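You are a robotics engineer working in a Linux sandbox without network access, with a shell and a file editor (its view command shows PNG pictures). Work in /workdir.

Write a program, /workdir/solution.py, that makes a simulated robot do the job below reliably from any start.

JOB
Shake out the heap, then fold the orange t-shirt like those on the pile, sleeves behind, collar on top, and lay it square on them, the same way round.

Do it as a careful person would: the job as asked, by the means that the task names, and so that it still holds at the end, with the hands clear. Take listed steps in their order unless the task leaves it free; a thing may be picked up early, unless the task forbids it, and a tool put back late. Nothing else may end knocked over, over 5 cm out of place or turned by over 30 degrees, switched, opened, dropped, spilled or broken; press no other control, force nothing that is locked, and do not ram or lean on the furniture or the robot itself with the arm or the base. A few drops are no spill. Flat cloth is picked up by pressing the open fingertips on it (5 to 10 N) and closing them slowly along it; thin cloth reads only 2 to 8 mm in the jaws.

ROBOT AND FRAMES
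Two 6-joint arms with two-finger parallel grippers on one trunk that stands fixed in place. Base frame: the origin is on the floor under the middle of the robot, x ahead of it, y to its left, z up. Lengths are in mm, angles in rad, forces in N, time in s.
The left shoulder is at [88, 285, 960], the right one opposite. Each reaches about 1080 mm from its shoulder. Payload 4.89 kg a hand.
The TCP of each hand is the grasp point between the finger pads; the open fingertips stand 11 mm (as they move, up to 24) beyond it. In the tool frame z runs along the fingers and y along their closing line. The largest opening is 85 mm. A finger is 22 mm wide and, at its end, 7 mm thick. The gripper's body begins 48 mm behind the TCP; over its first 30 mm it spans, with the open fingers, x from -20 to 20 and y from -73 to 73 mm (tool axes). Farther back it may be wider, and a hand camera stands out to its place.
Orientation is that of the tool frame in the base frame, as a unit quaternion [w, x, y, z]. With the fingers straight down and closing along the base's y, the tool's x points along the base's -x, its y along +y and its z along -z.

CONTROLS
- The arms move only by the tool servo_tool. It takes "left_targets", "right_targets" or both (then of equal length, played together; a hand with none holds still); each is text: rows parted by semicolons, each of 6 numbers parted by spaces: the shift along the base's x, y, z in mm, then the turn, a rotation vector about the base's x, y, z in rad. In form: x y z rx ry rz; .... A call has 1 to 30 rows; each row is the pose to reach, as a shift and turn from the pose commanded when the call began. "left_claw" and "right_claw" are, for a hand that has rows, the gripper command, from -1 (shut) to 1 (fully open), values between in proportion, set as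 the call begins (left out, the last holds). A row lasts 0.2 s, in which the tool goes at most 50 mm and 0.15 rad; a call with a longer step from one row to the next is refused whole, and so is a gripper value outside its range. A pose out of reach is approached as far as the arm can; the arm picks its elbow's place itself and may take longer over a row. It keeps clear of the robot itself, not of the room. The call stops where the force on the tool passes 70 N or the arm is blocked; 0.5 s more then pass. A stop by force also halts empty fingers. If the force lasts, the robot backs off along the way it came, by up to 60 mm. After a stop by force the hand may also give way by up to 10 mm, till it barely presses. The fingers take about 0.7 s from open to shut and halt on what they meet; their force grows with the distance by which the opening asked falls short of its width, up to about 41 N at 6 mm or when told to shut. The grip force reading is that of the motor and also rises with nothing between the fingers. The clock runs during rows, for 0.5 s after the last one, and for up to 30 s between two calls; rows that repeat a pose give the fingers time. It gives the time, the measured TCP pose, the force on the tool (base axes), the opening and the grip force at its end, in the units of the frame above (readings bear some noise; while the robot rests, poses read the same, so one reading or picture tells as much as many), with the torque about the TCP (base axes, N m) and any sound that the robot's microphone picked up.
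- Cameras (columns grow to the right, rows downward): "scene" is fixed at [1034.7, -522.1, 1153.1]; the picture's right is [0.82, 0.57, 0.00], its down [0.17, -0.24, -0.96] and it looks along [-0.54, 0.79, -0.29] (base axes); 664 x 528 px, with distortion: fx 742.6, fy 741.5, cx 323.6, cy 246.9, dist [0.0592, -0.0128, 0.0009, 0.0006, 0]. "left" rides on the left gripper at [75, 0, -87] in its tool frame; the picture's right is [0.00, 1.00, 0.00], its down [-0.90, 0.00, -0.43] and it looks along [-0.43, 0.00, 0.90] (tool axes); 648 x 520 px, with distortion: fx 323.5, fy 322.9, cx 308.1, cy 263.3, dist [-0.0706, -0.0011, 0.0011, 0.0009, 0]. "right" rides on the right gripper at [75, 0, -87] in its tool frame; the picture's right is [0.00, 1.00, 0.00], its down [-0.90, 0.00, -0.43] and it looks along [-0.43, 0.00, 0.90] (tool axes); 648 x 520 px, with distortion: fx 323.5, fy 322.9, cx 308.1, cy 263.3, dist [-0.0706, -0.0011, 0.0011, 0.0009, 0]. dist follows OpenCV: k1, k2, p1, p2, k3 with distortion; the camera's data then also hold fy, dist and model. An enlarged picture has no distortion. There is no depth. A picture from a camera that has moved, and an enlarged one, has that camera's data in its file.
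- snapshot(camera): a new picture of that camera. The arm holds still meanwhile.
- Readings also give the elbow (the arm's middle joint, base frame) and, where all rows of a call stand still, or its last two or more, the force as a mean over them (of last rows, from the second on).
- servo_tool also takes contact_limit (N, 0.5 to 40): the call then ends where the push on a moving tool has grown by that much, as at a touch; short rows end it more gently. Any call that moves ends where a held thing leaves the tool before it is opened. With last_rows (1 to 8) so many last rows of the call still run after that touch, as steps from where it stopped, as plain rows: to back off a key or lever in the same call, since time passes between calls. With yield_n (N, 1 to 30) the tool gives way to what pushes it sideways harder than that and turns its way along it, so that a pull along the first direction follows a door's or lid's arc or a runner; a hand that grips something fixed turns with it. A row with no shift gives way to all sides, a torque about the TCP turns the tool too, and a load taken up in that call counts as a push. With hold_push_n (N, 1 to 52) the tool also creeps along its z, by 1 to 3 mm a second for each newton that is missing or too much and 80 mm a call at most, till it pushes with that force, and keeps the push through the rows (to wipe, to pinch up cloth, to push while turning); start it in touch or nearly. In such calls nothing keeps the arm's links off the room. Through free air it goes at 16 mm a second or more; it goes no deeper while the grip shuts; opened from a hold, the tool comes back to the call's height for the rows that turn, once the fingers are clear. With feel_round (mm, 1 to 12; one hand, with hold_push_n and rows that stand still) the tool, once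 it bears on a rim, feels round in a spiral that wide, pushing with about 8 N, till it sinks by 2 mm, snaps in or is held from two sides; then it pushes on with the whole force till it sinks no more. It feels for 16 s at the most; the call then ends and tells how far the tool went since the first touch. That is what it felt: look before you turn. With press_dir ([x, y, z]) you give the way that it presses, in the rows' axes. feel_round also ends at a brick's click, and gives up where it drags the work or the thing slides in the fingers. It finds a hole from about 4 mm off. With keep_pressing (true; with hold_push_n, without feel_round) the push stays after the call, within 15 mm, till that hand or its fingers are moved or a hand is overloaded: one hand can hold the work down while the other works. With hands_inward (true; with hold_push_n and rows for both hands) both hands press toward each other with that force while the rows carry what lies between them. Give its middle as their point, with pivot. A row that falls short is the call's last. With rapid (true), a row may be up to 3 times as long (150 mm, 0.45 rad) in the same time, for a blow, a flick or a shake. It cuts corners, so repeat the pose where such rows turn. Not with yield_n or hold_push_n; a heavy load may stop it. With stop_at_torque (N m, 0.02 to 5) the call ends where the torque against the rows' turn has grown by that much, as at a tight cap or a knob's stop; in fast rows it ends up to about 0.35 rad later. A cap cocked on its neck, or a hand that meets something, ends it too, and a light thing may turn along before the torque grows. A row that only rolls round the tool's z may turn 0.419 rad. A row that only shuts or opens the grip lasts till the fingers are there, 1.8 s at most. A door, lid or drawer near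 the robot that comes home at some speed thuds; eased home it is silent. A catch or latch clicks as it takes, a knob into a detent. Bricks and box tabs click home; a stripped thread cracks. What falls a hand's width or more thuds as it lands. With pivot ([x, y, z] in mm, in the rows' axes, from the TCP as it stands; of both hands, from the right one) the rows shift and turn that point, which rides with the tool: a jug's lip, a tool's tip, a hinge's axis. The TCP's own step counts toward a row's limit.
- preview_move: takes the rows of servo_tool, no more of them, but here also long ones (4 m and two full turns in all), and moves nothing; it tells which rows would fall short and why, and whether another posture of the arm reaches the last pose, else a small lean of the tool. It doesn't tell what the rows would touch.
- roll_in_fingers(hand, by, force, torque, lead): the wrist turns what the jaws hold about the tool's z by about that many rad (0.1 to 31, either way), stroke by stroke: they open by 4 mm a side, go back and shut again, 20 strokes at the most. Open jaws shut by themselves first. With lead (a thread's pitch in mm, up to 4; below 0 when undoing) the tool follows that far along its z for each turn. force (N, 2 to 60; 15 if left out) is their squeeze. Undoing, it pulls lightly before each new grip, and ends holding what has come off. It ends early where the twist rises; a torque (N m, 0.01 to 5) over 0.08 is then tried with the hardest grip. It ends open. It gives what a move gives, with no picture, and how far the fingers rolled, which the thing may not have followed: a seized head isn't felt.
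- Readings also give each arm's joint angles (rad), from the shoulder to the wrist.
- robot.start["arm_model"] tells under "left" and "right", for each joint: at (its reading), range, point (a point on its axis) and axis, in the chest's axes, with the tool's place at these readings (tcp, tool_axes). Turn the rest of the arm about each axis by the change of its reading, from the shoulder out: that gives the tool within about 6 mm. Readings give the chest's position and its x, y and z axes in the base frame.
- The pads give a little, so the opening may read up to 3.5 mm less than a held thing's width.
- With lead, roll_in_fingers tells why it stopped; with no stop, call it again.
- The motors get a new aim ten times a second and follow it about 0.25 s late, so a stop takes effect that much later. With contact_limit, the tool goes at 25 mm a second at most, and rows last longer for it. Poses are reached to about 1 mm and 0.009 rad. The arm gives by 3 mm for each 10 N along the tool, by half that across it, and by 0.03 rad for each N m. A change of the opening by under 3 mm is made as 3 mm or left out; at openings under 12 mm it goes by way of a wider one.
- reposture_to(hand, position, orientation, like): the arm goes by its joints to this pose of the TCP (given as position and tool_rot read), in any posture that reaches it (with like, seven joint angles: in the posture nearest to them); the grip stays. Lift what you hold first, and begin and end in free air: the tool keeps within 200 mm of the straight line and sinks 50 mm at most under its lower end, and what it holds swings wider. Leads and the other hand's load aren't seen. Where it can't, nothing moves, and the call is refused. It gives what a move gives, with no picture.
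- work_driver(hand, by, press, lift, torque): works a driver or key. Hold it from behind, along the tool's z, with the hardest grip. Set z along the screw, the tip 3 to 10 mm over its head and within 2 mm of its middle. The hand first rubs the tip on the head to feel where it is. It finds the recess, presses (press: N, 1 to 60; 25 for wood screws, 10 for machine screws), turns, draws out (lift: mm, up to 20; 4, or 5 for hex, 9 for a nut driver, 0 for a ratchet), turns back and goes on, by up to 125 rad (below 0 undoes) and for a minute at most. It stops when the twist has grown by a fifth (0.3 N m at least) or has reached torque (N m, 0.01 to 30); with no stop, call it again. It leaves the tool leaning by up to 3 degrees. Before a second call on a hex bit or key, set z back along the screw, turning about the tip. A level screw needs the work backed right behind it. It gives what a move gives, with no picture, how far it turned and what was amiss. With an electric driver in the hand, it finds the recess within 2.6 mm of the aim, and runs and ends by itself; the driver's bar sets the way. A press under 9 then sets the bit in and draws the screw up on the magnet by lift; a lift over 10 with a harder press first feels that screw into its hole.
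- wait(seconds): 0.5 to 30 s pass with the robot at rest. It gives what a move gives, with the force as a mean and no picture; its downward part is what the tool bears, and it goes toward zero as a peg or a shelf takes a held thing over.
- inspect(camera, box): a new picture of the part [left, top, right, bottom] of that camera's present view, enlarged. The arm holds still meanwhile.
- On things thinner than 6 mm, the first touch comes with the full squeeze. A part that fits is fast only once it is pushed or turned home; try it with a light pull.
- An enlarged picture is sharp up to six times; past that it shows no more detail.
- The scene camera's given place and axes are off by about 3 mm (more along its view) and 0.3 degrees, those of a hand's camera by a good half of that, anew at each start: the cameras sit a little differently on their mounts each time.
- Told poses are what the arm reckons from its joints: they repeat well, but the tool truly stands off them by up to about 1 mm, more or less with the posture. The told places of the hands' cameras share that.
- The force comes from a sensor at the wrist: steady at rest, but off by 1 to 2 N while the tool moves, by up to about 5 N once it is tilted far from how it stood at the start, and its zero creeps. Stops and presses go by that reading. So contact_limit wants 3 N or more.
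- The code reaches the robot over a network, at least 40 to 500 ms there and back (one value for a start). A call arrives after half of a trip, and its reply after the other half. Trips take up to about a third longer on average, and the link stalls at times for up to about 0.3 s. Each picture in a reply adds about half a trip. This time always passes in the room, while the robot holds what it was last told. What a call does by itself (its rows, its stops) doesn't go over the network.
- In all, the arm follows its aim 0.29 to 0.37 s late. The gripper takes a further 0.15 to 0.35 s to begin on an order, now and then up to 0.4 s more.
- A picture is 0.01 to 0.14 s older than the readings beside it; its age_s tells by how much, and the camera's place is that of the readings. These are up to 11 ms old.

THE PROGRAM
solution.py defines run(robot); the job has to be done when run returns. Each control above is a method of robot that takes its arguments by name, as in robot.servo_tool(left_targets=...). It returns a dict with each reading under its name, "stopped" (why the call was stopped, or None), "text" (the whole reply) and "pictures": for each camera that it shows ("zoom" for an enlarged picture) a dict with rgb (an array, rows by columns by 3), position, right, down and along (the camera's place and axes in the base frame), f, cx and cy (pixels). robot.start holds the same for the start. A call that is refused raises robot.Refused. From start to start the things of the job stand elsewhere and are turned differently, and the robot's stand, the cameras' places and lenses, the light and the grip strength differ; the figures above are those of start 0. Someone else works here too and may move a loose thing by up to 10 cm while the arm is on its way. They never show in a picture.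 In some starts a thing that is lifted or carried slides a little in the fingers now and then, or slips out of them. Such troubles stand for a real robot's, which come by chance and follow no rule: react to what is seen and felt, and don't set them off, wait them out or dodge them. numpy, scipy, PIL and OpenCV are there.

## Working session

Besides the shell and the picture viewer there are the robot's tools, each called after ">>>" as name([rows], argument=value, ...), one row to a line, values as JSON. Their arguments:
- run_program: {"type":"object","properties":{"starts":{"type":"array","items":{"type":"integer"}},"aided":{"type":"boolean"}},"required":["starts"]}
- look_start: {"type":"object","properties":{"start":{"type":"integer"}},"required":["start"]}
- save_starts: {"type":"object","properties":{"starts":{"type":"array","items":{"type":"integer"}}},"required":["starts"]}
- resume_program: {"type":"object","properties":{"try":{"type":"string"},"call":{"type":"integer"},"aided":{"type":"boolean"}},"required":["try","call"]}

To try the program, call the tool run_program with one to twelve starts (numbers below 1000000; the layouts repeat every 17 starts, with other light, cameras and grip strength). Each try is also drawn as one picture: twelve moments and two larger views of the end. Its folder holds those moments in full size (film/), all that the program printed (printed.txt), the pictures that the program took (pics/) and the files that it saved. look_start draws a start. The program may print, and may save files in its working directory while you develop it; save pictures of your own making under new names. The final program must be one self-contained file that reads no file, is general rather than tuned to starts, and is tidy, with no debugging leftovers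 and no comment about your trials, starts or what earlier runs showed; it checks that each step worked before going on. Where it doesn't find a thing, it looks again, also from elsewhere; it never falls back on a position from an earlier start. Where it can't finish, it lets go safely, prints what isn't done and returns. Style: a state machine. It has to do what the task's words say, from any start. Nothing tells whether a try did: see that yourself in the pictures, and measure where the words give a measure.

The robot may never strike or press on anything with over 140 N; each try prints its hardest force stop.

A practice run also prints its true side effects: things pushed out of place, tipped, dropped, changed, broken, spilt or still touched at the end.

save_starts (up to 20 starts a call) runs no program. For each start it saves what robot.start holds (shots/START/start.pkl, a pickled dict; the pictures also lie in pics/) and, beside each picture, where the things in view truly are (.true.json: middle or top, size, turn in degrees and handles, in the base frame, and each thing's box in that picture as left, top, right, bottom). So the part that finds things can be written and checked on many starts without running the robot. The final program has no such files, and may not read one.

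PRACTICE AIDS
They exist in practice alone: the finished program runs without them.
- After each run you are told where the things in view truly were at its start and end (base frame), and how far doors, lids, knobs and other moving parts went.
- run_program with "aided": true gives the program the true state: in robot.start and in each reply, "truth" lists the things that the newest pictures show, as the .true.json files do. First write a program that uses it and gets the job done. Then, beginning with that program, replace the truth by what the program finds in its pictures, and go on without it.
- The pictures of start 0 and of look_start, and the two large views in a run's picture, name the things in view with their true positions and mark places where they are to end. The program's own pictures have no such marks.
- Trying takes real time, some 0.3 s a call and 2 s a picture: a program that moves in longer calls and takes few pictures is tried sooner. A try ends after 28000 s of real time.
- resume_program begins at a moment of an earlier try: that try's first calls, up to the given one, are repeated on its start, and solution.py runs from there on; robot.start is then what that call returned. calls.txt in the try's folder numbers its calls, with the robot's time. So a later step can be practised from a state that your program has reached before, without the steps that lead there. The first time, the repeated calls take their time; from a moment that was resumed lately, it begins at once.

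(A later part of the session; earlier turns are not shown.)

```bash
cd /workdir; ls runs | tail -12; for d in runs/032_*; do echo $d; grep -v '^[0-9]' $d/log.txt | sed 's/(after call \([0-9]*\)).*/\1/' | tr '\n' '|'; echo; echo; done; wc -l src/*.py
```

```text
029_start43
029_start46
030_start46
031_start46
032_start35
032_start39
032_start41
032_start44
032_start45
032_start47
032_start48
032_start50
runs/032_start35
== survey 0|   fit m0.84 c0.99 o312 a1 [954, 564]|   fit m0.63 c0.92 o3996 a173 [726, 555]|== measure 3|   fit m0.90 c0.97 o0 a0 [953, 565]|   box [840, 564] [216, 176] a0.4 out4|   fit m0.90 c0.97 o0 a0 [953, 564]|   box [840, 564] [217, 176] a0.4 out4|== find_end 15|== pick_up 17|== shake_out 21|== draw_out 25|== judge 35|   fit m0.51 c0.70 o460 a173 [478, 60]|== pick_up 37|== shake_out 41|== draw_out 45|== judge 55|   fit m0.43 c0.60 o1372 a-37 [822, -119]|== spread 57|== judge 66|   fit m0.78 c0.99 o1340 a-2 [1044, -8]|== fold_side 68|   fit m0.78 c0.99 o1368 a-2 [1044, -8]|== fold_side 76|   fit m0.78 c0.97 o1112 a-3 [1042, -13]|== fold_hem 84|   fit m0.90 c0.99 o0 a-1 [1040, -12]|PRINT collar 420.07331101297643 [(np.float64(409.55361872890154), np.float64(106.3947231484326)), (np.float64(425.2107798382086), np.float64(-70.54334816666342))]|== turn_shirt 95|   box [761, 8] [223, 179] a-0.7 out3|== fetch_pile 103|   fit m0.90 c0.97 o0 a0 [953, 564]|   box [841, 564] [219, 176] a0.6 out4|== fetch_pile 110|   fit m0.91 c0.98 o0 a2 [858, 169]|   box [746, 165] [218, 177] a2.2 out3|== take_up 112|   box [642, -93] [207, 178] a-176.3 out4|== take_up 119|   box [636, -90] [207, 178] a179.6 out3|== stack 125|== check_stack 130|   box [756, 170] [227, 183] a1.1 out3|PRINT print at -32.68774031754115 0.5826469971797034|== return_stack 132|== check_stack 137|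   box [841, 567] [226, 181] a1.4 out4|PRINT print at -31.631589953737965 1.5934754905490118|PRINT Done: the shirt lies folded on the pile.|

runs/032_start39
== survey 0|   fit m0.89 c0.98 o0 a3 [975, 434]|   fit m0.64 c0.98 o3116 a3 [976, 450]|== measure 3|   fit m0.90 c0.97 o0 a3 [974, 435]|   box [862, 428] [217, 176] a4.4 out4|   fit m0.90 c0.97 o0 a4 [974, 436]|   box [862, 428] [218, 176] a4.2 out3|== find_end 15|== pick_up 17|== shake_out 21|== draw_out 25|== judge 35|   fit m0.52 c0.73 o828 a-179 [480, 24]|== pick_up 37|== shake_out 41|== draw_out 45|== judge 56|   fit m0.43 c0.64 o648 a-42 [816, -115]|== spread 58|== judge 67|   fit m0.76 c0.97 o820 a-2 [1063, -7]|== fold_side 69|   fit m0.76 c0.97 o768 a-2 [1063, -8]|== fold_side 77|   fit m0.80 c0.98 o848 a-3 [1064, -4]|== fold_hem 85|   fit m0.85 c0.96 o0 a-1 [1060, 1]|PRINT collar 416.2081851357264 [(np.float64(398.85583883407185), np.float64(95.09359713497172)), (np.float64(399.54648248616564), np.float64(-73.26403924086814))]|== turn_shirt 96|   box [750, 15] [210, 176] a1.3 out3|== fetch_pile 104|   fit m0.91 c0.97 o0 a3 [974, 435]|   box [862, 428] [218, 176] a4.2 out3|== fetch_pile 111|   fit m0.90 c0.97 o0 a4 [862, 173]|   box [750, 166] [218, 176] a4.7 out4|== take_up 113|   box [627, -91] [199, 176] a-179.4 out2|== stack 119|== check_stack 124|   box [755, 162] [214, 180] a6.7 out3|PRINT print at -56.09741848537488 8.965284874071681|== return_stack 126|== check_stack 131|   box [868, 432] [204, 178] a5.4 out13|PRINT print at -31.983196673490504 10.551529497555217|PRINT check_stack: the shirt does not lie neatly on the pile|== recover 133|== clear_pile 134|== put_aside 139|== clear_pile 142|   fit m0.90 c0.97 o0 a4 [970, 440]|   box [858, 433] [218, 177] a4.4 out3|== find_end 146|== pick_up 148|== shake_out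 152|== draw_out 156|== shake_out 164|== draw_out 168|== judge 178|   fit m0.47 c0.64 o80 a43 [825, 118]|== spread 180|== judge 189|   fit m0.80 c0.97 o620 a6 [1046, 37]|== fold_side 191|   fit m0.80 c0.97 o748 a6 [1046, 37]|== fold_side 199|   fit m0.92 c1.00 o32 a6 [1043, 42]|== fold_hem 207|   fit m0.82 c0.94 o32 a7 [1040, 47]|PRINT collar 417.3167703703972 [(np.float64(416.14807280496433), np.float64(102.0469687620953)), (np.float64(413.54376471949155), np.float64(-60.948162756186576))]|== turn_shirt 218|stop at turn_shirt|

runs/032_start41
== survey 0|   fit m0.70 c0.99 o1652 a-29 [955, 521]|   fit m0.66 c0.96 o2564 a53 [934, 648]|== measure 3|   fit m0.91 c0.98 o0 a-31 [948, 512]|   box [853, 572] [221, 179] a-31.7 out4|   fit m0.90 c0.98 o0 a-31 [948, 512]|   box [853, 572] [222, 180] a-31.8 out4|== find_end 15|== pick_up 17|== shake_out 21|== draw_out 25|== judge 36|   fit m0.51 c0.62 o0 a48 [849, 153]|== spread 38|== judge 47|   fit m0.49 c0.88 o0 a-6 [1117, -43]|== pick_up 49|== shake_out 53|== draw_out 57|== judge 67|   fit m0.44 c0.62 o872 a42 [856, 157]|== spread 69|== judge 78|   fit m0.62 c0.93 o792 a-1 [1110, -7]|== spread 80|== judge 89|   fit m0.76 c0.96 o228 a2 [1111, 16]|== spread 91|== judge 100|   fit m0.78 c0.96 o264 a0 [1116, 12]|== fold_side 102|   fit m0.79 c0.96 o332 a0 [1116, 14]|== fold_side 110|   fit m0.88 c0.97 o0 a-1 [1114, 11]|== fold_hem 118|   fit m0.91 c0.97 o0 a-1 [1113, -1]|PRINT collar 415.24733228080964 [(np.float64(411.54299723228894), np.float64(100.64685235891922)), (np.float64(413.8911945957662), np.float64(-79.54107968893523))]|== turn_shirt 129|   box [805, 11] [226, 178] a-0.5 out2|== fetch_pile 137|   fit m0.90 c0.99 o0 a-32 [948, 512]|   box [853, 572] [223, 180] a-31.7 out4|== fetch_pile 144|   fit m0.69 c0.99 o2660 a-29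 [892, 119]|   box [799, 184] [223, 202] a-29.4 out2|== take_up 146|   box [694, -97] [202, 179] a-176.7 out2|== stack 152|== check_stack 157|   box [807, 181] [228, 193] a-28.0 out4|PRINT print at -52.283592056142844 -11.721875183207636|== return_stack 159|== check_stack 164|   box [856, 571] [225, 194] a-30.2 out4|PRINT print at -53.6234650168514 -10.474453290249976|PRINT Done: the shirt lies folded on the pile.|

runs/032_start44
== survey 0|   fit m0.74 c0.99 o996 a-16 [1015, 526]|== measure 3|   fit m0.91 c0.98 o0 a-18 [1006, 518]|   box [899, 554] [220, 178] a-18.3 out4|   fit m0.91 c0.98 o0 a-18 [1006, 518]|   box [899, 554] [221, 178] a-18.4 out3|== find_end 15|== pick_up 17|== shake_out 21|== draw_out 25|== judge 35|   fit m0.53 c0.77 o628 a178 [537, 5]|== pick_up 37|== shake_out 41|== draw_out 45|== judge 55|   fit m0.46 c0.62 o700 a-42 [858, -118]|== spread 57|== judge 66|   fit m0.79 c0.99 o1248 a0 [1103, 4]|== fold_side 68|   fit m0.79 c0.99 o1288 a0 [1103, 3]|== fold_side 76|   fit m0.75 c0.96 o1000 a-2 [1100, -5]|== fold_hem 84|   fit m0.90 c0.97 o0 a-1 [1097, -3]|PRINT collar 419.0605768244783 [(np.float64(411.69681118984806), np.float64(92.77429387242304)), (np.float64(418.10343526639815), np.float64(-84.4124390433209))]|== turn_shirt 95|   box [810, 3] [222, 176] a-1.3 out3|== fetch_pile 103|   fit m0.90 c0.98 o0 a-18 [1005, 518]|   box [899, 555] [220, 179] a-18.5 out3|== fetch_pile 110|   fit m0.91 c0.99 o0 a-18 [903, 123]|   box [796, 158] [220, 179] a-18.0 out3|== take_up 112|   box [690, -93] [204, 176] a178.6 out4|== stack 118|== check_stack 123|   box [803, 156] [223, 186] a-18.8 out4|PRINT print at -54.64554626215937 -4.017498079721457|== return_stack 125|== check_stack 130|   box [901, 557] [220, 184] a-19.8 out4|PRINT print at -55.13546234877622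 -3.9535986663495883|PRINT Done: the shirt lies folded on the pile.|

runs/032_start45
== survey 0|   fit m0.86 c0.99 o20 a25 [970, 489]|   fit m0.63 c0.99 o2504 a18 [972, 467]|== measure 3|   fit m0.90 c0.99 o0 a25 [970, 490]|   box [868, 443] [222, 181] a25.4 out3|   fit m0.89 c0.99 o0 a25 [971, 490]|   box [869, 442] [223, 181] a25.3 out3|== find_end 15|== pick_up 17|== shake_out 21|== draw_out 25|== judge 35|   fit m0.52 c0.72 o464 a-175 [472, -17]|== pick_up 37|== shake_out 41|== draw_out 45|== judge 55|   fit m0.49 c0.68 o632 a-36 [848, -124]|== spread 57|== judge 66|   fit m0.80 c0.98 o876 a-2 [1051, -11]|== fold_side 68|   fit m0.80 c0.98 o924 a-2 [1050, -12]|== fold_side 76|   fit m0.80 c0.97 o900 a-5 [1047, -20]|== fold_hem 84|   fit m0.92 c0.99 o0 a-2 [1043, -19]|PRINT collar 415.0520472748925 [(np.float64(413.5499863332963), np.float64(101.72150754441573)), (np.float64(420.87394047600293), np.float64(-81.93456610675473))]|== turn_shirt 95|   box [759, -1] [226, 181] a-0.9 out3|== fetch_pile 103|   fit m0.88 c0.99 o0 a24 [971, 490]|   box [869, 443] [223, 182] a25.3 out3|== fetch_pile 110|   fit m0.60 c0.99 o3416 a27 [842, 217]|   box [755, 173] [247, 190] a25.2 out2|== take_up 112|   box [644, -95] [204, 182] a-179.8 out2|== stack 118|== check_stack 123|   box [759, 180] [246, 191] a26.1 out2|PRINT print at -42.09153099305643 -3.1908230094793075|== return_stack 125|== check_stack 130|   box [869, 444] [246, 191] a26.1 out2|PRINT print at -40.042155230634044 -2.8864183255438576|PRINT Done: the shirt lies folded on the pile.|

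runs/032_start47
== survey 0|   fit m0.87 c0.99 o0 a7 [1021, 472]|== measure 3|   fit m0.91 c0.98 o0 a8 [1021, 474]|   box [909, 459] [219, 178] a8.4 out4|   fit m0.91 c0.98 o0 a7 [1020, 474]|   box [909, 459] [220, 178] a8.4 out4|== find_end 15|== pick_up 17|== shake_out 21|== draw_out 25|== judge 35|   fit m0.57 c0.84 o712 a177 [526, 36]|== pick_up 37|== shake_out 41|== draw_out 45|== judge 56|   fit m0.42 c0.60 o1500 a-32 [880, -138]|== spread 58|== judge 67|   fit m0.74 c0.96 o144 a0 [1103, 10]|== spread 69|== judge 78|   fit m0.80 c0.97 o192 a0 [1106, 11]|== fold_side 80|   fit m0.80 c0.97 o212 a0 [1106, 11]|== fold_side 88|   fit m0.86 c0.98 o104 a-1 [1103, 11]|PRINT fold_side: the fingers closed on nothing|== fold_side 94|   fit m0.83 c0.97 o164 a0 [1101, 10]|PRINT fold_side: the fingers closed on nothing|== fold_side 100|   fit m0.83 c0.97 o148 a0 [1101, 8]|PRINT fold_side: the fingers closed on nothing|== fold_side 106|   fit m0.83 c0.97 o108 a0 [1102, 2]|PRINT fold_side: the fingers closed on nothing|== fold_side 112|   fit m0.81 c0.96 o60 a0 [1101, -5]|PRINT fold_side: the fingers closed on nothing|== fold_side 118|   fit m0.80 c0.96 o76 a0 [1100, -10]|PRINT fold_side: the fingers closed on nothing|== fold_side 124|   fit m0.80 c0.96 o104 a1 [1100, -13]|PRINT fold_side: the fingers closed on nothing|== fold_side 130|   fit m0.80 c0.96 o60 a1 [1101, -19]|PRINT fold_side: the fingers closed on nothing|== fold_side 136|   fit m0.81 c0.96 o40 a0 [1102, -25]|PRINT fold_side: the fingers closed on nothing|== fold_side 142|   fit m0.79 c0.95 o48 a2 [1100, -30]|PRINT fold_side: the fingers closed on nothing|== fold_side 148|   fit m0.78 c0.95 o48 a1 [1102, -35]|PRINT fold_side: the fingers closed on nothing|== fold_side 154|   fit m0.78 c0.95 o8 a1 [1103, -44]|PRINT fold_side: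 the fingers closed on nothing|== fold_side 160|   fit m0.79 c0.95 o12 a0 [1105, -52]|PRINT fold_side: the fingers closed on nothing|PRINT Not done: the shirt is not folded or laid on the pile (too many attempts at 'fold_side').|

runs/032_start48
== survey 0|   fit m0.81 c0.99 o556 a6 [893, 595]|== measure 3|   fit m0.91 c0.98 o0 a5 [895, 590]|   box [783, 580] [221, 178] a5.4 out3|   fit m0.90 c0.99 o0 a5 [895, 590]|   box [783, 580] [221, 179] a5.3 out4|== find_end 15|== pick_up 17|== shake_out 21|== draw_out 25|== judge 35|   fit m0.58 c0.77 o296 a177 [490, 34]|== pick_up 37|== shake_out 41|== draw_out 45|== judge 56|   fit m0.45 c0.65 o128 a-42 [821, -151]|== spread 58|== judge 67|   fit m0.69 c0.94 o224 a1 [1053, 4]|== spread 69|== judge 78|   fit m0.71 c0.95 o204 a2 [1061, 12]|== fold_side 80|   fit m0.71 c0.95 o228 a2 [1061, 11]|== fold_side 88|   fit m0.70 c0.93 o212 a0 [1061, 5]|== fold_hem 96|   fit m0.86 c0.96 o0 a1 [1052, 2]|PRINT collar 407.95780017883163 [(np.float64(411.38083176691606), np.float64(100.07503279480812)), (np.float64(409.390807316587), np.float64(-79.58002262216152))]|== turn_shirt 107|   box [761, -7] [221, 183] a1.2 out2|== fetch_pile 115|   fit m0.90 c0.98 o0 a5 [895, 590]|   box [783, 580] [221, 179] a5.6 out4|== fetch_pile 122|   fit m0.90 c0.99 o0 a6 [855, 179]|   box [743, 166] [221, 180] a7.1 out3|== take_up 124|   box [635, -95] [201, 182] a-178.8 out3|== stack 130|== check_stack 135|   box [754, 165] [230, 190] a9.6 out5|PRINT print at -47.25849813346405 -5.058568351062161|== return_stack 137|== check_stack 142|   box [785, 584] [230, 187] a9.1 out5|PRINT print at -47.777493533471436 -3.4841201018755217|PRINT Done: the shirt lies folded on the pile.|

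runs/032_start50
== survey 0|   fit m0.89 c0.98 o0 a18 [879, 497]|   fit m0.65 c0.98 o2408 a18 [878, 505]|== measure 3|   fit m0.91 c0.97 o0 a18 [878, 500]|   box [772, 465] [220, 177] a18.6 out4|   fit m0.91 c0.98 o0 a18 [878, 500]|   box [772, 465] [220, 177] a18.8 out4|== find_end 15|== pick_up 17|== shake_out 21|== draw_out 25|== judge 35|   fit m0.56 c0.74 o272 a175 [475, 50]|== pick_up 37|== shake_out 41|== draw_out 45|== judge 56|   fit m0.57 c0.68 o0 a-44 [824, -132]|== spread 58|== judge 67|   fit m0.62 c0.94 o376 a-3 [1053, -16]|== spread 69|== judge 78|   fit m0.78 c0.96 o676 a0 [1053, 8]|== fold_side 80|   fit m0.77 c0.96 o720 a0 [1054, 10]|== fold_side 88|   fit m0.80 c0.96 o164 a-4 [1048, -2]|PRINT fold_side: the fingers closed on nothing|== fold_side 94|   fit m0.82 c0.97 o200 a-3 [1046, 0]|== fold_hem 102|   fit m0.90 c0.97 o0 a0 [1039, 2]|PRINT collar 415.04567688252934 [(np.float64(410.31209412465813), np.float64(98.44403211706205)), (np.float64(413.7261395364436), np.float64(-79.2411746500674))]|== turn_shirt 113|   box [760, 5] [220, 179] a0.3 out2|== fetch_pile 121|   fit m0.91 c0.98 o0 a18 [878, 500]|   box [772, 465] [220, 178] a18.4 out3|== fetch_pile 128|   fit m0.91 c0.98 o0 a16 [855, 204]|   box [747, 172] [219, 177] a17.2 out3|== take_up 130|   box [643, -94] [201, 180] a179.7 out2|== stack 136|== check_stack 141|   box [756, 175] [222, 188] a20.2 out4|PRINT print at -52.726924534483665 0.12532570508728988|== return_stack 143|== check_stack 148|   box [773, 469] [221, 187] a19.5 out6|PRINT print at -52.46622740509104 1.125599425913282|PRINT Done: the shirt lies folded on the pile.|

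  109 src/a_geometry.py
  191 src/b_vision.py
  204 src/c_arms.py
  644 src/d_job.py
   92 src/hook.py
 1240 total
```

```bash
cd /workdir; cat src/d_job.py
```

```text
class Span:
    """Two hands that hold one edge of the cloth and move as one."""

    def __init__(self, arms):
        left, right = (arms.at(hand)[:2] for hand in HANDS)
        self.middle = (left + right) / 2
        self.gap = norm(left - right)
        self.angle = angle_of(left - right) - np.pi / 2
        self.yaws = {hand: arms.at(hand)[3] - self.angle for hand in HANDS}

    def poses(self, middle, z, angle, lean=0.0, wider=0.0):
        """Both TCP poses, with the fingertips about a middle and at height z."""
        frame = Frame(middle, angle)
        return {hand: behind(pose(frame.xy((0, SIDE[hand] * (self.gap + wider) / 2)), z,
                                  angle + self.yaws[hand], lean * frame.ahead)) for hand in HANDS}


def arch(count):
    """Shares of the way and of the height along a half turn of cloth about a fold."""
    return [((1 - math.cos(t)) / 2, math.sin(t)) for t in np.linspace(0, np.pi, count + 1)[1:]]


def drape(length, t):
    """Reach and height of the held edge of cloth that lies flat at t = 0 and hangs at t = pi / 2."""
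    return length * abs(math.cos(t)) ** 1.48, length * math.sin(t) ** 1.48


# ---------------------------------------------------------------- the job

TABLE_HEIGHT, PILE_HEIGHT = 730.0, 42.0      # first guesses; both are felt before they matter
BENCH_VIEW = [90, 0, 530, 353]               # the part of a hand's picture that is clear of the fingers
OVERHANG = 46.0                              # how far the shoulders are slid over the table's edge
COLLAR = 17.0                                # how far the collar stands out beyond them
FLAT = Pattern()
FOLDED = Pattern({1: 89, -1: 89}, 220)
MOST_VISITS = 14


def find_mat(plans):
    """The x of the mat's near edge and the y of its right and left ends, or None."""
    mat, seen = (np.any([getattr(plan, name) for plan in plans], axis=0) for name in ("mat", "seen"))
    columns = np.flatnonzero(mat.sum(axis=0) > 40)
    rows = mat.argmax(axis=0)[columns]
    edged = seen[np.maximum(rows - 8, 0), columns]
    if edged.sum() < 150:
        return None
    near = np.percentile(rows[edged], 35)
    columns = columns[rows < near + 40]
    (x, right), (_, left) = to_xy([(columns.min(), near), (columns.max(), near)])
    return x, right, left


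def find_folded(plan):
    """The fit of the folded shirt that shows its print, or None."""
    fits = [find_pattern(FOLDED, outline) for outline in outlines(plan.cloth, 25000) if plan.shows_print(outline)]
    fits = [fit for fit in fits if fit.match > 0.3 and fit.cover > 0.8 and plan.shows_print(fit.polygon)]
    return max(fits, key=lambda fit: fit.match, default=None)


class Job:
    """The states of the job. Each is a method that returns the next state, or None at the end."""

    def __init__(self, robot):
        self.arms = Arms(robot)
        self.visits = Counter()
        self.table = TABLE_HEIGHT
        self.pile_top = TABLE_HEIGHT + PILE_HEIGHT
        self.mat_end = None       # y of the mat's left end
        self.bench = None         # the place of work, from the middle of its near edge
        self.rim = None           # how far ahead of that the table's edge lies
        self.pile = None          # the pile as last seen
        self.home = None          # where the pile belongs, while it is away from there
        self.where = None         # where the shirt was last seen or put
        self.shirt = None         # its last Fit or Box
        self.length = None        # its length when folded
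        self.folds = {}           # the side folds made so far
        self.grips = {}           # the fingertip poses for the next pinch
        self.on_pile = False      # whether it was laid on the pile
        self.spreads = 0          # how often it was spread since it was last shaken out
        self.left_to_do = "the shirt is not shaken out, folded or laid on the pile"

    def run(self, state=None):
        state = state or self.survey
        try:
            while state:
                self.visits[state.__name__] += 1
                if self.visits[state.__name__] > MOST_VISITS:
                    raise GiveUp(f"too many attempts at '{state.__name__}'")
                state = self.attempt(state)
            print("Done: the shirt lies folded on the pile.")
        except GiveUp as reason:
            self.stand_down()
            print(f"Not done: {self.left_to_do} ({reason}).")

    def attempt(self, state):
        try:
            return state()
        except Missed as miss:
            print(f"{state.__name__}: {miss}")
            return state
        except Trouble as trouble:
            print(f"{state.__name__}: {trouble}")
            return self.recover

    # ------------------------------------------------------------ looking

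    def parked(self, hand):
        return pose(self.bench.xy((-30, 380 * SIDE[hand])), self.table + 220, self.bench.angle)

    def park(self, *hands):
        self.arms.go({hand: self.parked(hand) for hand in hands}, opening=OPEN)

    def look_at_bench(self, hand="right", across=-20):
        """The plan of the bench and the shirt's outline in it."""
        view = pose(self.bench.xy((50, across)), self.table + 470, self.bench.angle, 0.13 * self.bench.ahead)
        goals = {hand: view}
        if not self.arms.holding:
            goals[OTHER[hand]] = self.parked(OTHER[hand])
        self.arms.go(goals, opening=OPEN)
        plan = Plan(self.arms.picture(hand, BENCH_VIEW), self.table + 4)
        return plan, plan.outline_at(self.where, without=filled(self.pile.polygon, 25))

    def look_down(self, hand, point, surface):
        """The plan of a surface from a camera plumb over a point."""
        for lean in np.arange(0, 1.0, 0.03):
            view = pose(point, surface + 410, -SIDE[hand] * np.pi / 2, (lean, 0.27 * SIDE[hand]))
            view[:3] -= rotation(view).apply(CAMERA_IN_TOOL)
            if spare_reach(hand, view) > 8:
                break
        self.arms.go({hand: view, OTHER[hand]: self.parked(OTHER[hand])}, rest=1, opening=OPEN)
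        return Plan(self.arms.picture(hand), surface)

    def look_at_pile(self):
        """Measure the pile from above, following it if it is not where it was."""
        point = self.pile.origin
        for aside in ((0, 0), (0, -100), (-100, 0), (0, 60)):
            plan = self.look_down("left", point + aside, self.pile_top - 12)
            fit = find_folded(plan)
            if fit is None:
                continue
            outline = outlines(plan.cloth & filled(fit.polygon, 40))[0]
            box = Box(outline, fit.angle)
            if box.own(plan.printed(fit.polygon).mean(axis=0))[0] > 0:
                box = Box(outline, fit.angle + np.pi)
            if norm(box.origin - point - aside) < 45:
                return box
            point = box.origin
        raise Trouble("the pile is not in sight")

    # ------------------------------------------------------------ finding things

    def survey(self):
        """Find the mat, the pile and the shirt, and choose the place of work."""
        pictures = []
        for x, lean in ((640, 0.13), (600, -0.35), (680, 0.45)):
            self.arms.go({hand: pose((x, 180 + 200 * SIDE[hand]), self.table + 470, 0, (lean, 0)) for hand in HANDS},
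                         rest=1, opening=OPEN)
            pictures += [self.arms.picture(hand) for hand in HANDS]
            plans = [Plan(picture, self.table) for picture in pictures]
            mat = find_mat(plans)
            piles = [fit for fit in (find_folded(Plan(picture, self.pile_top - 20)) for picture in pictures) if fit]
            if mat is None or not piles:
                continue
            pile = max(piles, key=lambda fit: fit.match)
            heaps = [outline for plan in plans for outline in outlines(plan.cloth & ~filled(pile.polygon, 60), 12000)]
            if heaps:
                break
        else:
            raise GiveUp("the mat, the pile or the shirt is not in sight")
        near, right, self.mat_end = mat
        self.where = np.mean([centroid(outline) for outline in heaps], axis=0)
        self.pile = Frame(centroid(pile.polygon), pile.angle)
        self.bench = Frame((near, max(min(0, pile.polygon[:, 1].min() - 300), right + 250)), 0)
        return self.measure

    def measure(self):
        """Feel the heights of the pile and the table, and take the pile's size."""
        self.pile = self.look_at_pile()
        self.pile_top = self.arms.touch("left", self.pressing_pose(self.pile_top), 25)
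        self.pile = self.look_at_pile()
        spot = self.bench.xy((60, -200))
        self.table = self.arms.touch("right", pose(spot, self.table), 25)
        self.arms.lift("right")
        beside = behind(pose(self.bench.xy((-55, -200)), self.table - 12), OPEN)
        self.rim = FINGER_WIDTH / 2 - 55 + self.arms.feel("right", beside, (*50 * self.bench.ahead, 0))
        self.arms.go({"right": [beside, shifted(beside, dz=120)]})
        return self.find_end

    def pressing_pose(self, z):
        """On the pile, with the arm kept back from the table's end."""
        back = np.clip(self.pile.origin[1] + 155 - self.mat_end, 0, 45)
        return pose(self.pile.origin - (0, back), z, self.pile.angle - np.pi / 2)

    # ------------------------------------------------------------ shaking out

    def find_end(self):
        """Choose the end of the heap that lies farthest out, on the side away from the pile."""
        for _ in range(3):
            hand = "left" if self.where[1] > -80 else "right"
            plan = self.look_down(hand, self.where, self.table + 10)
            outline = plan.outline_at(self.where, without=filled(self.pile.polygon, 25))
            if outline is None:
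                return self.survey
            was, self.where = self.where, centroid(outline)
            if norm(self.where - was) < 50:
                break
        ends = outline[np.argsort(-distances(outline, self.where) - 0.15 * distances(outline, self.pile.origin))][::8]
        for end in ends:
            inward = unit(outline[distances(outline, end) < 50].mean(axis=0) - end)
            point = end + 32 * inward
            if self.bench.own(point)[0] < 10 or depth_in(self.pile.polygon, point) > -45:
                continue
            for hand in HANDS:
                tips = pinch_pose(hand, point, self.table, inward)
                if tips is not None:
                    self.grips = {hand: tips}
                    return self.pick_up
        raise GiveUp("the shirt lies out of reach")

    def pick_up(self):
        (hand,) = self.grips
        self.park(OTHER[hand])
        try:
            self.arms.pinch(self.grips, 40, above=140)
        except Missed:
            return self.find_end
        return self.shake_out

    def shake_out(self):
        """Let the shirt hang from one hand, shake it, and trail it along the bench."""
        (hand,) = self.arms.holding
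        side, here = SIDE[hand], self.arms.at(hand)

        def over(across, height, yaw, lean=(0, 0)):
            return pose(self.bench.xy((130, side * across)), self.table + height, self.bench.angle - side * yaw, lean)

        aside = shifted(self.parked(OTHER[hand]), self.bench.xy((-60, -100 * side)) - self.bench.origin, 50)
        self.arms.go({hand: [pose(here[:2], max(here[2], self.table + 220), here[3]), over(60, 570, 0.4)],
                      OTHER[hand]: aside}, opening=OPEN)
        self.arms.shake(80)
        self.arms.go({hand: over(-280, 550, 0.5, (0.4, -0.5 * side))}, rest=2)
        self.arms.go({hand: [over(-250, 410, 0.5), over(0, 170, 0.4), over(235, 45, 0.3)]}, step=40)
        self.where, self.spreads = self.bench.xy((130, 0)), 0
        return self.draw_out

    def draw_out(self):
        """Take the trailing corner too, pull the shirt taut between the hands and lay it out."""
        (holder,) = self.arms.holding
        hand = OTHER[holder]
        _, outline = self.look_at_bench(hand, 120 * SIDE[hand])
        if outline is None:
            raise Trouble("the trailing corner is not in sight")
        end = outline[np.argmax(distances(outline, self.arms.position(holder)[:2]))]
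        inward = unit(outline[distances(outline, end) < 50].mean(axis=0) - end)
        tips = pinch_pose(hand, end + 20 * inward, self.table, perp(inward))
        if tips is None:
            raise Trouble("the trailing corner is out of reach")
        self.arms.pinch({hand: tips}, 40, above=90)
        span = self.stretch(290)
        if span.gap < 370:
            self.arms.let_go([holder])
            return self.shake_out
        self.lay(span, 290, 355, 35)
        return self.judge

    def stretch(self, hanging):
        """Lift what both hands hold over the bench and move them apart till it is taut."""
        span, middle, angle = Span(self.arms), self.bench.xy((150, 0)), self.bench.angle
        z = self.table + hanging + 36
        self.arms.go(together(span.poses(0.7 * span.middle + 0.3 * middle, self.table + 146, span.angle),
                              span.poses(middle, z, angle)), step=40)
        for _ in range(4):
            if self.arms.go(Span(self.arms).poses(middle, z, angle, wider=70), contact_limit=3):
                break
        span = Span(self.arms)
        span.gap -= 6
        return span

    def lay(self, span, hanging, start, end):
        """Lower hanging cloth while drawing it from one depth on the bench to another."""
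        def at(depth, height):
            return span.poses(self.bench.xy((depth, 0)), self.table + height, self.bench.angle)

        way = np.sign(end - start)
        self.arms.go(at(start, hanging + 36), step=40, rest=2)
        self.arms.go(together(at(start + 20 * way, hanging - 34), at(end - 30 * way, 39), at(end, 14)), step=35)
        self.arms.let_go(HANDS)
        self.where = self.bench.xy((170, 0))

    def judge(self):
        """See how the shirt lies and choose what it needs next."""
        plan, outline = self.look_at_bench()
        if outline is None:
            return self.survey
        self.where, self.folds = centroid(outline), {}
        self.shirt = fit = find_pattern(FLAT, outline)
        if fit.match < 0.27 or fit.cover < 0.5 or fit.outside > 3000:
            return self.find_end
        back_up = not plan.shows_print(outline)
        if back_up and self.lies_flat(fit):
            self.left_to_do = "the shirt is not folded or laid on the pile"
            return self.fold_side
        # Each hand needs the half of the shirt that lies on its side once the shirt is face down.
        sides = {hand: SIDE[hand] * (1 if back_up else -1) for hand in HANDS}
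        self.grips = self.sleeve_grips(fit, sides)
        if self.grips and self.spreads < (3 if self.sleeves_open(fit) else 1):
            return self.spread
        self.grips = self.corner_grip(fit, sides)
        return self.pick_up if self.grips else self.find_end

    def sleeve_grips(self, fit, sides):
        """Pinches on the tops of both sleeves, if the shoulders lie open and the hands need not cross."""
< truncated lines 313-354 >

    def look_at_folds(self):
        """Follow the shirt through its side folds; one that went wrong shows in the outline."""
        _, outline = self.look_at_bench()
        if outline is None:
            raise Trouble("the shirt is not in sight")
        self.shirt = fit = Fit(Pattern(self.folds), outline, self.shirt)
        if fit.match < 0.55 or fit.cover < 0.9 or fit.outside > 2500:
            raise Trouble("the shirt is not folded neatly")
        own = fit.own(outline)
        for side in self.folds:
            edge = (side * own[:, 1] > 40) & (own[:, 0] < -60) & (own[:, 0] > 30 - SHIRT_LENGTH)
            self.folds[side] = float(np.median(side * own[edge, 1]))
        return fit, own

    def fold_side(self):
        """Fold one side with its sleeve onto the back."""
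        fit, own = self.look_at_folds()
        side = -1 if 1 in self.folds else 1
        half = self.pile.width / 2 - 1
        line = half + np.clip(half - self.folds.get(-side, half), -8, 8)
        far, near = HANDS if side == 1 else HANDS[::-1]
        tip = own[np.argmax(own @ unit((0.3, side)))]
        points = {far: fit.xy(tip - (15, 14 * side)), near: fit.edge_near((HEM_CORNER + (22, 0)) * [1, side], 8)[0]}
        tips = {far: pose(points[far], self.table, fit.angle, 0.3 * fit.ahead),
                near: pose(points[near], self.table, fit.angle, 0.4 * fit.ahead)}
        self.arms.pinch(tips, 26)
        paths = {}
        for hand, lands in ((far, 16), (near, 10)):
            way = 2 * (side * fit.own(points[hand])[1] - line - 1.5)
            paths[hand] = [behind(shifted(tips[hand], -side * fit.left * way * share, lands * share + 0.4 * way * height))
                           for share, height in arch(8)]
        self.arms.go(paths, step=25)
        self.arms.let_go(HANDS, 30)
        self.arms.go({far: shifted(self.arms.at(far), 260 * side * fit.left, 60),
                      near: shifted(self.arms.at(near), -60 * side * fit.left - 30 * fit.ahead)})
        self.folds[side] = line
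        return self.fold_hem if len(self.folds) == 2 else self.fold_side

    def fold_hem(self):
        """Draw the shirt nearer by its hem and lay the hem over onto the shoulders."""
        fit, own = self.look_at_folds()

        def middle(along):
            across = own[np.abs(own[:, 0] - along) < 20, 1]
            return (np.median(across[across > 30]) + np.median(across[across < -30])) / 2

        hem = np.median(own[(np.abs(own[:, 1]) < 75) & (own[:, 0] < -300), 0])
        grip = fit.xy((hem + 8, middle(hem + 35)))
        strip = Frame(grip, angle_of(fit.xy((-70, middle(-70))) - grip))
        self.arms.pinch({hand: pose(strip.xy((0, 68 * SIDE[hand])), self.table, strip.angle - SIDE[hand] * np.pi / 2)
                         for hand in HANDS}, 30)
        span = Span(self.arms)
        start = strip.xy((-max(self.bench.own(fit.origin)[0] - 290, 30), 0))
        self.arms.go(together(span.poses(strip.xy((-15, 0)), self.table + 15, strip.angle),
                              span.poses(start, self.table + 15, strip.angle)), step=30)

        def swing(end, part):
            return together(*(span.poses(start + (end - start) * share, self.table + 15 + 8 * share + 135 * height,
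                                         angle_of(end - start)) for share, height in arch(10)[part]))

        short = np.clip(2 * self.pile.length + hem + 48, 45, 62)
        strip = Frame(start, strip.angle)
        self.arms.go(swing(strip.xy((-hem - 20 - short, 0)), slice(0, 6)), step=35, rest=1)
        collar = self.find_collar(strip, -hem - 20)
        away = unit(collar - start)
        self.arms.go(swing(collar - short * away, slice(6, 10)), step=35)
        self.arms.let_go(HANDS, 30, sweep=35 * away)
        self.where = collar - away * self.pile.length / 2
        self.left_to_do = "the shirt is not laid on the pile"
        return self.turn_shirt

    def find_collar(self, strip, along):
        """The middle of the collar end, which each hand sees past its fingers on its own side."""
        ends = []
        for hand in HANDS:
            outline = Plan(self.arms.picture(hand), self.table + 6).outline_at(strip.xy((along - 60, 0)))
            own = strip.own(outline if outline is not None else np.zeros((0, 2))) * [1, SIDE[hand]]
            own = own[(np.abs(own[:, 0] - along + 30) < 80) & (own[:, 1] > 0) & (own[:, 1] < 130)]
            tip = own[:, 0].max(initial=0)
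            edge = own[(own[:, 0] < tip - 45) & (own[:, 0] > tip - 90) & (own[:, 1] > 55), 1]
            if len(edge) < 8 or abs(tip - along) > 45:
                raise Trouble("the shoulders are not in sight")
            ends.append((tip, SIDE[hand] * np.median(edge)))
        print("collar", along, ends)
        return strip.xy(np.mean(ends, axis=0))

    def look_at_packet(self):
        """Measure the folded shirt from above."""
        for _ in range(3):
            plan = self.look_down("right", self.where, self.table + 15)
            outline = plan.outline_at(self.where, without=filled(self.pile.polygon, 20))
            if outline is None:
                break
            was, self.shirt = self.where, Box(outline, self.shirt.angle)
            self.where = self.shirt.origin
            if norm(self.where - was) < 45:
                return self.shirt
        raise Trouble("the shirt is not in sight")

    def at_rim(self):
        """Where the middle of the folded shirt lies when its shoulders stand out over the table's edge."""
        return self.bench.xy((self.rim - OVERHANG - COLLAR + self.length / 2, -90))

    def turn_shirt(self):
        """Turn the folded shirt round on the table and slide its open end over the edge."""
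        box = self.look_at_packet()
        if np.abs(box.size - self.pile.size).max() > 20 or box.sticks_out > 14:
            raise Trouble("the shirt is not folded neatly")
        self.length = box.length
        turn = wrap(self.bench.angle - box.angle) - np.pi - 0.06
        self.arms.touch("right", pose(box.origin, self.table + 22, box.angle + np.pi / 2), 24)
        self.arms.slide("right", 3, (self.bench.xy((170, -90)) - box.origin, turn), (self.at_rim() - box.origin, turn))
        self.where, self.shirt = self.at_rim(), Frame(self.at_rim(), box.angle + turn)
        return self.fetch_pile

    # ------------------------------------------------------------ stacking

    def move_pile(self, place, top):
        """Slide the pile to a place. Returns the height at which its top was felt."""
        shift = place - self.pile.origin
        top = self.arms.touch("left", self.pressing_pose(top), 32)
        self.arms.slide("left", 8, (shift + 9 * unit(shift), 0))
        self.pile.origin = place
        return top

    def fetch_pile(self):
        """Slide the pile to where both hands reach over it."""
        self.pile = self.look_at_pile()
        place = self.bench.xy((150, 160))
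        if norm(self.pile.origin - place) < 30:
            return self.take_up
        if self.home is None:
            self.home = self.pile.origin
        self.move_pile(place, self.pile_top)
        return self.fetch_pile

    def take_up(self):
        """Reach under the shoulders at the table's edge and grip all the layers."""
        box = self.look_at_packet()
        self.shirt = shirt = Frame(box.xy(((self.length - box.length) / 2, 0)), box.angle)
        off, askew = self.at_rim() - shirt.origin, wrap(self.bench.angle + np.pi - shirt.angle)
        if abs(off @ self.bench.ahead) > 8 or norm(off) > 30 or abs(askew) > 0.07:
            self.arms.touch("right", pose(shirt.origin, self.table + 22, self.bench.angle - askew), 24)
            self.arms.slide("right", 3, (off, askew))
            self.where = self.at_rim()
            return self.take_up
        away = -shirt.ahead
        grips = Frame(shirt.origin + away * (self.rim - 6 - 66 * abs(askew) - self.bench.own(shirt.origin)[0]),
                      angle_of(away))

        def lower_tips(back, height, opening=OPEN, lean=1.05):
            return {hand: behind(pose(grips.xy((opening / 2 * math.cos(lean) - back, 66 * SIDE[hand])),
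                                      self.table + height + opening / 2 * math.sin(lean),
                                      grips.angle - SIDE[hand] * np.pi / 2, lean * away), opening) for hand in HANDS}

        # The lower fingers draw outward as they rise, so that the drooping edge is not rolled under.
        self.arms.go(together(lower_tips(58, 90, lean=0.8), lower_tips(58, -50), lower_tips(0, -50)), opening=OPEN)
        self.arms.go(together(lower_tips(0, -42), lower_tips(15, -8), lower_tips(15, 2)), step=15)
        self.arms.go(lower_tips(15, 2, 40), step=10, rest=1, opening=40)
        self.arms.grip(list(HANDS))
        self.grips = Frame(grips.xy((-7, 0)), grips.angle)
        return self.stack

    def stack(self):
        """Lift the shirt till it hangs, and lay it chest up on the pile, its fold first."""
        span, pile, grips = Span(self.arms), self.pile, self.grips
        length = grips.own(self.shirt.origin)[0] + self.length / 2 - 5
        top = self.pile_top + length + 45
        rise = [span.poses(grips.xy((length + 7 - drape(length, t)[0] - 10 * t, 0)), self.table + 20 + drape(length, t)[1],
                           grips.angle, 1.05 - 0.5 * t, 3 * t) for t in np.linspace(0, np.pi / 2, 6)[1:]]
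        hanging = grips.xy((length - 25, 0))
        self.arms.go(together(*rise, span.poses(hanging, top, grips.angle, 0, 5)), step=30)
        self.arms.go(span.poses(hanging, top, grips.angle, 0, 20), step=3, contact_limit=3)
        span = Span(self.arms)
        self.on_pile = True

        def over_pile(along, z):
            """The hands lean back as far as they can, so that the held edge falls outward."""
            for lean in np.arange(-0.7, 0.01, 0.05):
                poses = span.poses(pile.xy((along, 0)), z, pile.angle, lean, -2)
                if all(spare_reach(hand, q) > 10 for hand, q in poses.items()):
                    break
            return poses

        fold = 4 - self.length / 2
        self.arms.go(over_pile(fold - 5, top), step=30, rest=2)
        self.arms.go(together(*(over_pile(fold + drape(length - 4, t)[0], self.pile_top + 20 + drape(length, t)[1] - 7 * t)
                                for t in np.linspace(1.45, 0, 8))), step=25)
        self.arms.let_go(HANDS, 26, sweep=52 * pile.ahead)
        return self.check_stack

    def check_stack(self):
        """See that the shirt lies square on the pile with its print up, here and back in the pile's place."""
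        plan = self.look_down("left", self.pile.origin, self.pile_top + 10)
        outline = plan.outline_at(self.pile.origin)
        if outline is None or not plan.shows_print(outline):
            raise Trouble("the shirt does not lie chest up on the pile")
        box = Box(outline, self.pile.angle)
        along, across = box.own(plan.printed(outline).mean(axis=0))
        print("print at", along, across)
        if np.abs(box.size - self.pile.size).max() > 22 or box.sticks_out > 13 or abs(across) > 18 or not -66 < along < -22:
            raise Trouble("the shirt does not lie neatly on the pile")
        self.pile.origin = box.origin
        self.left_to_do = "the pile is not back in its place"
        if self.home is not None and norm(box.origin - self.home) > 20:
            return self.return_stack
        self.park(*HANDS)
        return None

    def return_stack(self):
        """Slide the pile, with the shirt on it, back to where it stood."""
        if self.move_pile(self.home, self.pile_top + 22) < self.pile_top + 4:
            raise Trouble("the pile has not grown")
        return self.check_stack

    # ------------------------------------------------------------ after trouble

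    def recover(self):
        """Keep the shirt in one hand if it is still held, and start again from how things lie."""
        arms = self.arms
        self.left_to_do = "the shirt is not folded or laid on the pile"
        if len(arms.holding) == 2:
            arms.let_go(["right"])
        pile_in_use = self.on_pile or self.home is not None
        if arms.holding:
            return self.put_aside if pile_in_use else self.shake_out
        arms.let_go(HANDS, OPEN)
        if pile_in_use:
            return self.clear_pile
        return self.survey if self.rim is None else self.judge

    def clear_pile(self):
        """Take off what lies on or against the pile, then slide the pile back to its place."""
        plan = self.look_down("left", self.pile.origin, self.pile_top - 12)
        outline = plan.outline_at(self.pile.origin)
        if outline is None:
            raise GiveUp("the pile is not in sight")
        end = min(outline, key=lambda point: depth_in(self.pile.polygon, point))
        inward = unit(self.pile.origin - end)
        if depth_in(self.pile.polygon, end) < -70:
            tips = pinch_pose("left", end + 25 * inward, self.table, perp(inward))
        elif self.on_pile:
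            tips = pose(self.pile.origin, self.pile_top + 20, self.pile.angle - np.pi / 2)
        else:
            self.pile = self.look_at_pile()
            if self.home is None or norm(self.pile.origin - self.home) < 20:
                self.home = None
                return self.find_end
            self.move_pile(self.home, self.pile_top)
            return self.clear_pile
        if tips is None:
            raise GiveUp("the shirt lies out of reach")
        self.on_pile = False
        self.arms.pinch({"left": tips}, 50, above=120)
        return self.put_aside

    def put_aside(self):
        """Lift the shirt clear of the pile and lay it down beside it."""
        (hand,) = self.arms.holding
        here, self.where = self.arms.at(hand), self.bench.xy((150, -170))
        aside = shifted(self.parked(OTHER[hand]), (-60, -100 * SIDE[hand]), 50)
        self.arms.go({hand: [pose(here[:2], self.table + 560, here[3]), pose(self.where, self.table + 560),
                             pose(self.where, self.table + 110)], OTHER[hand]: aside}, opening=OPEN)
        self.arms.let_go([hand], OPEN)
        self.on_pile = False
        return self.clear_pile

    def stand_down(self):
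        """Put down what is held, give the pile its place back and lift the hands clear."""
        for step in (self.put_down, self.put_pile_back, lambda: self.park(*HANDS)):
            try:
                step()
            except Trouble as trouble:
                print(f"stand_down: {trouble}")

    def put_down(self):
        if len(self.arms.holding) == 2:
            self.arms.let_go(["right"])
        if self.arms.holding:
            self.put_aside()
        self.arms.let_go(HANDS, OPEN)

    def put_pile_back(self):
        if self.home is not None and norm(self.pile.origin - self.home) > 20:
            self.move_pile(self.home, self.pile_top + 15)


def run(robot):
    Job(robot).run()
```

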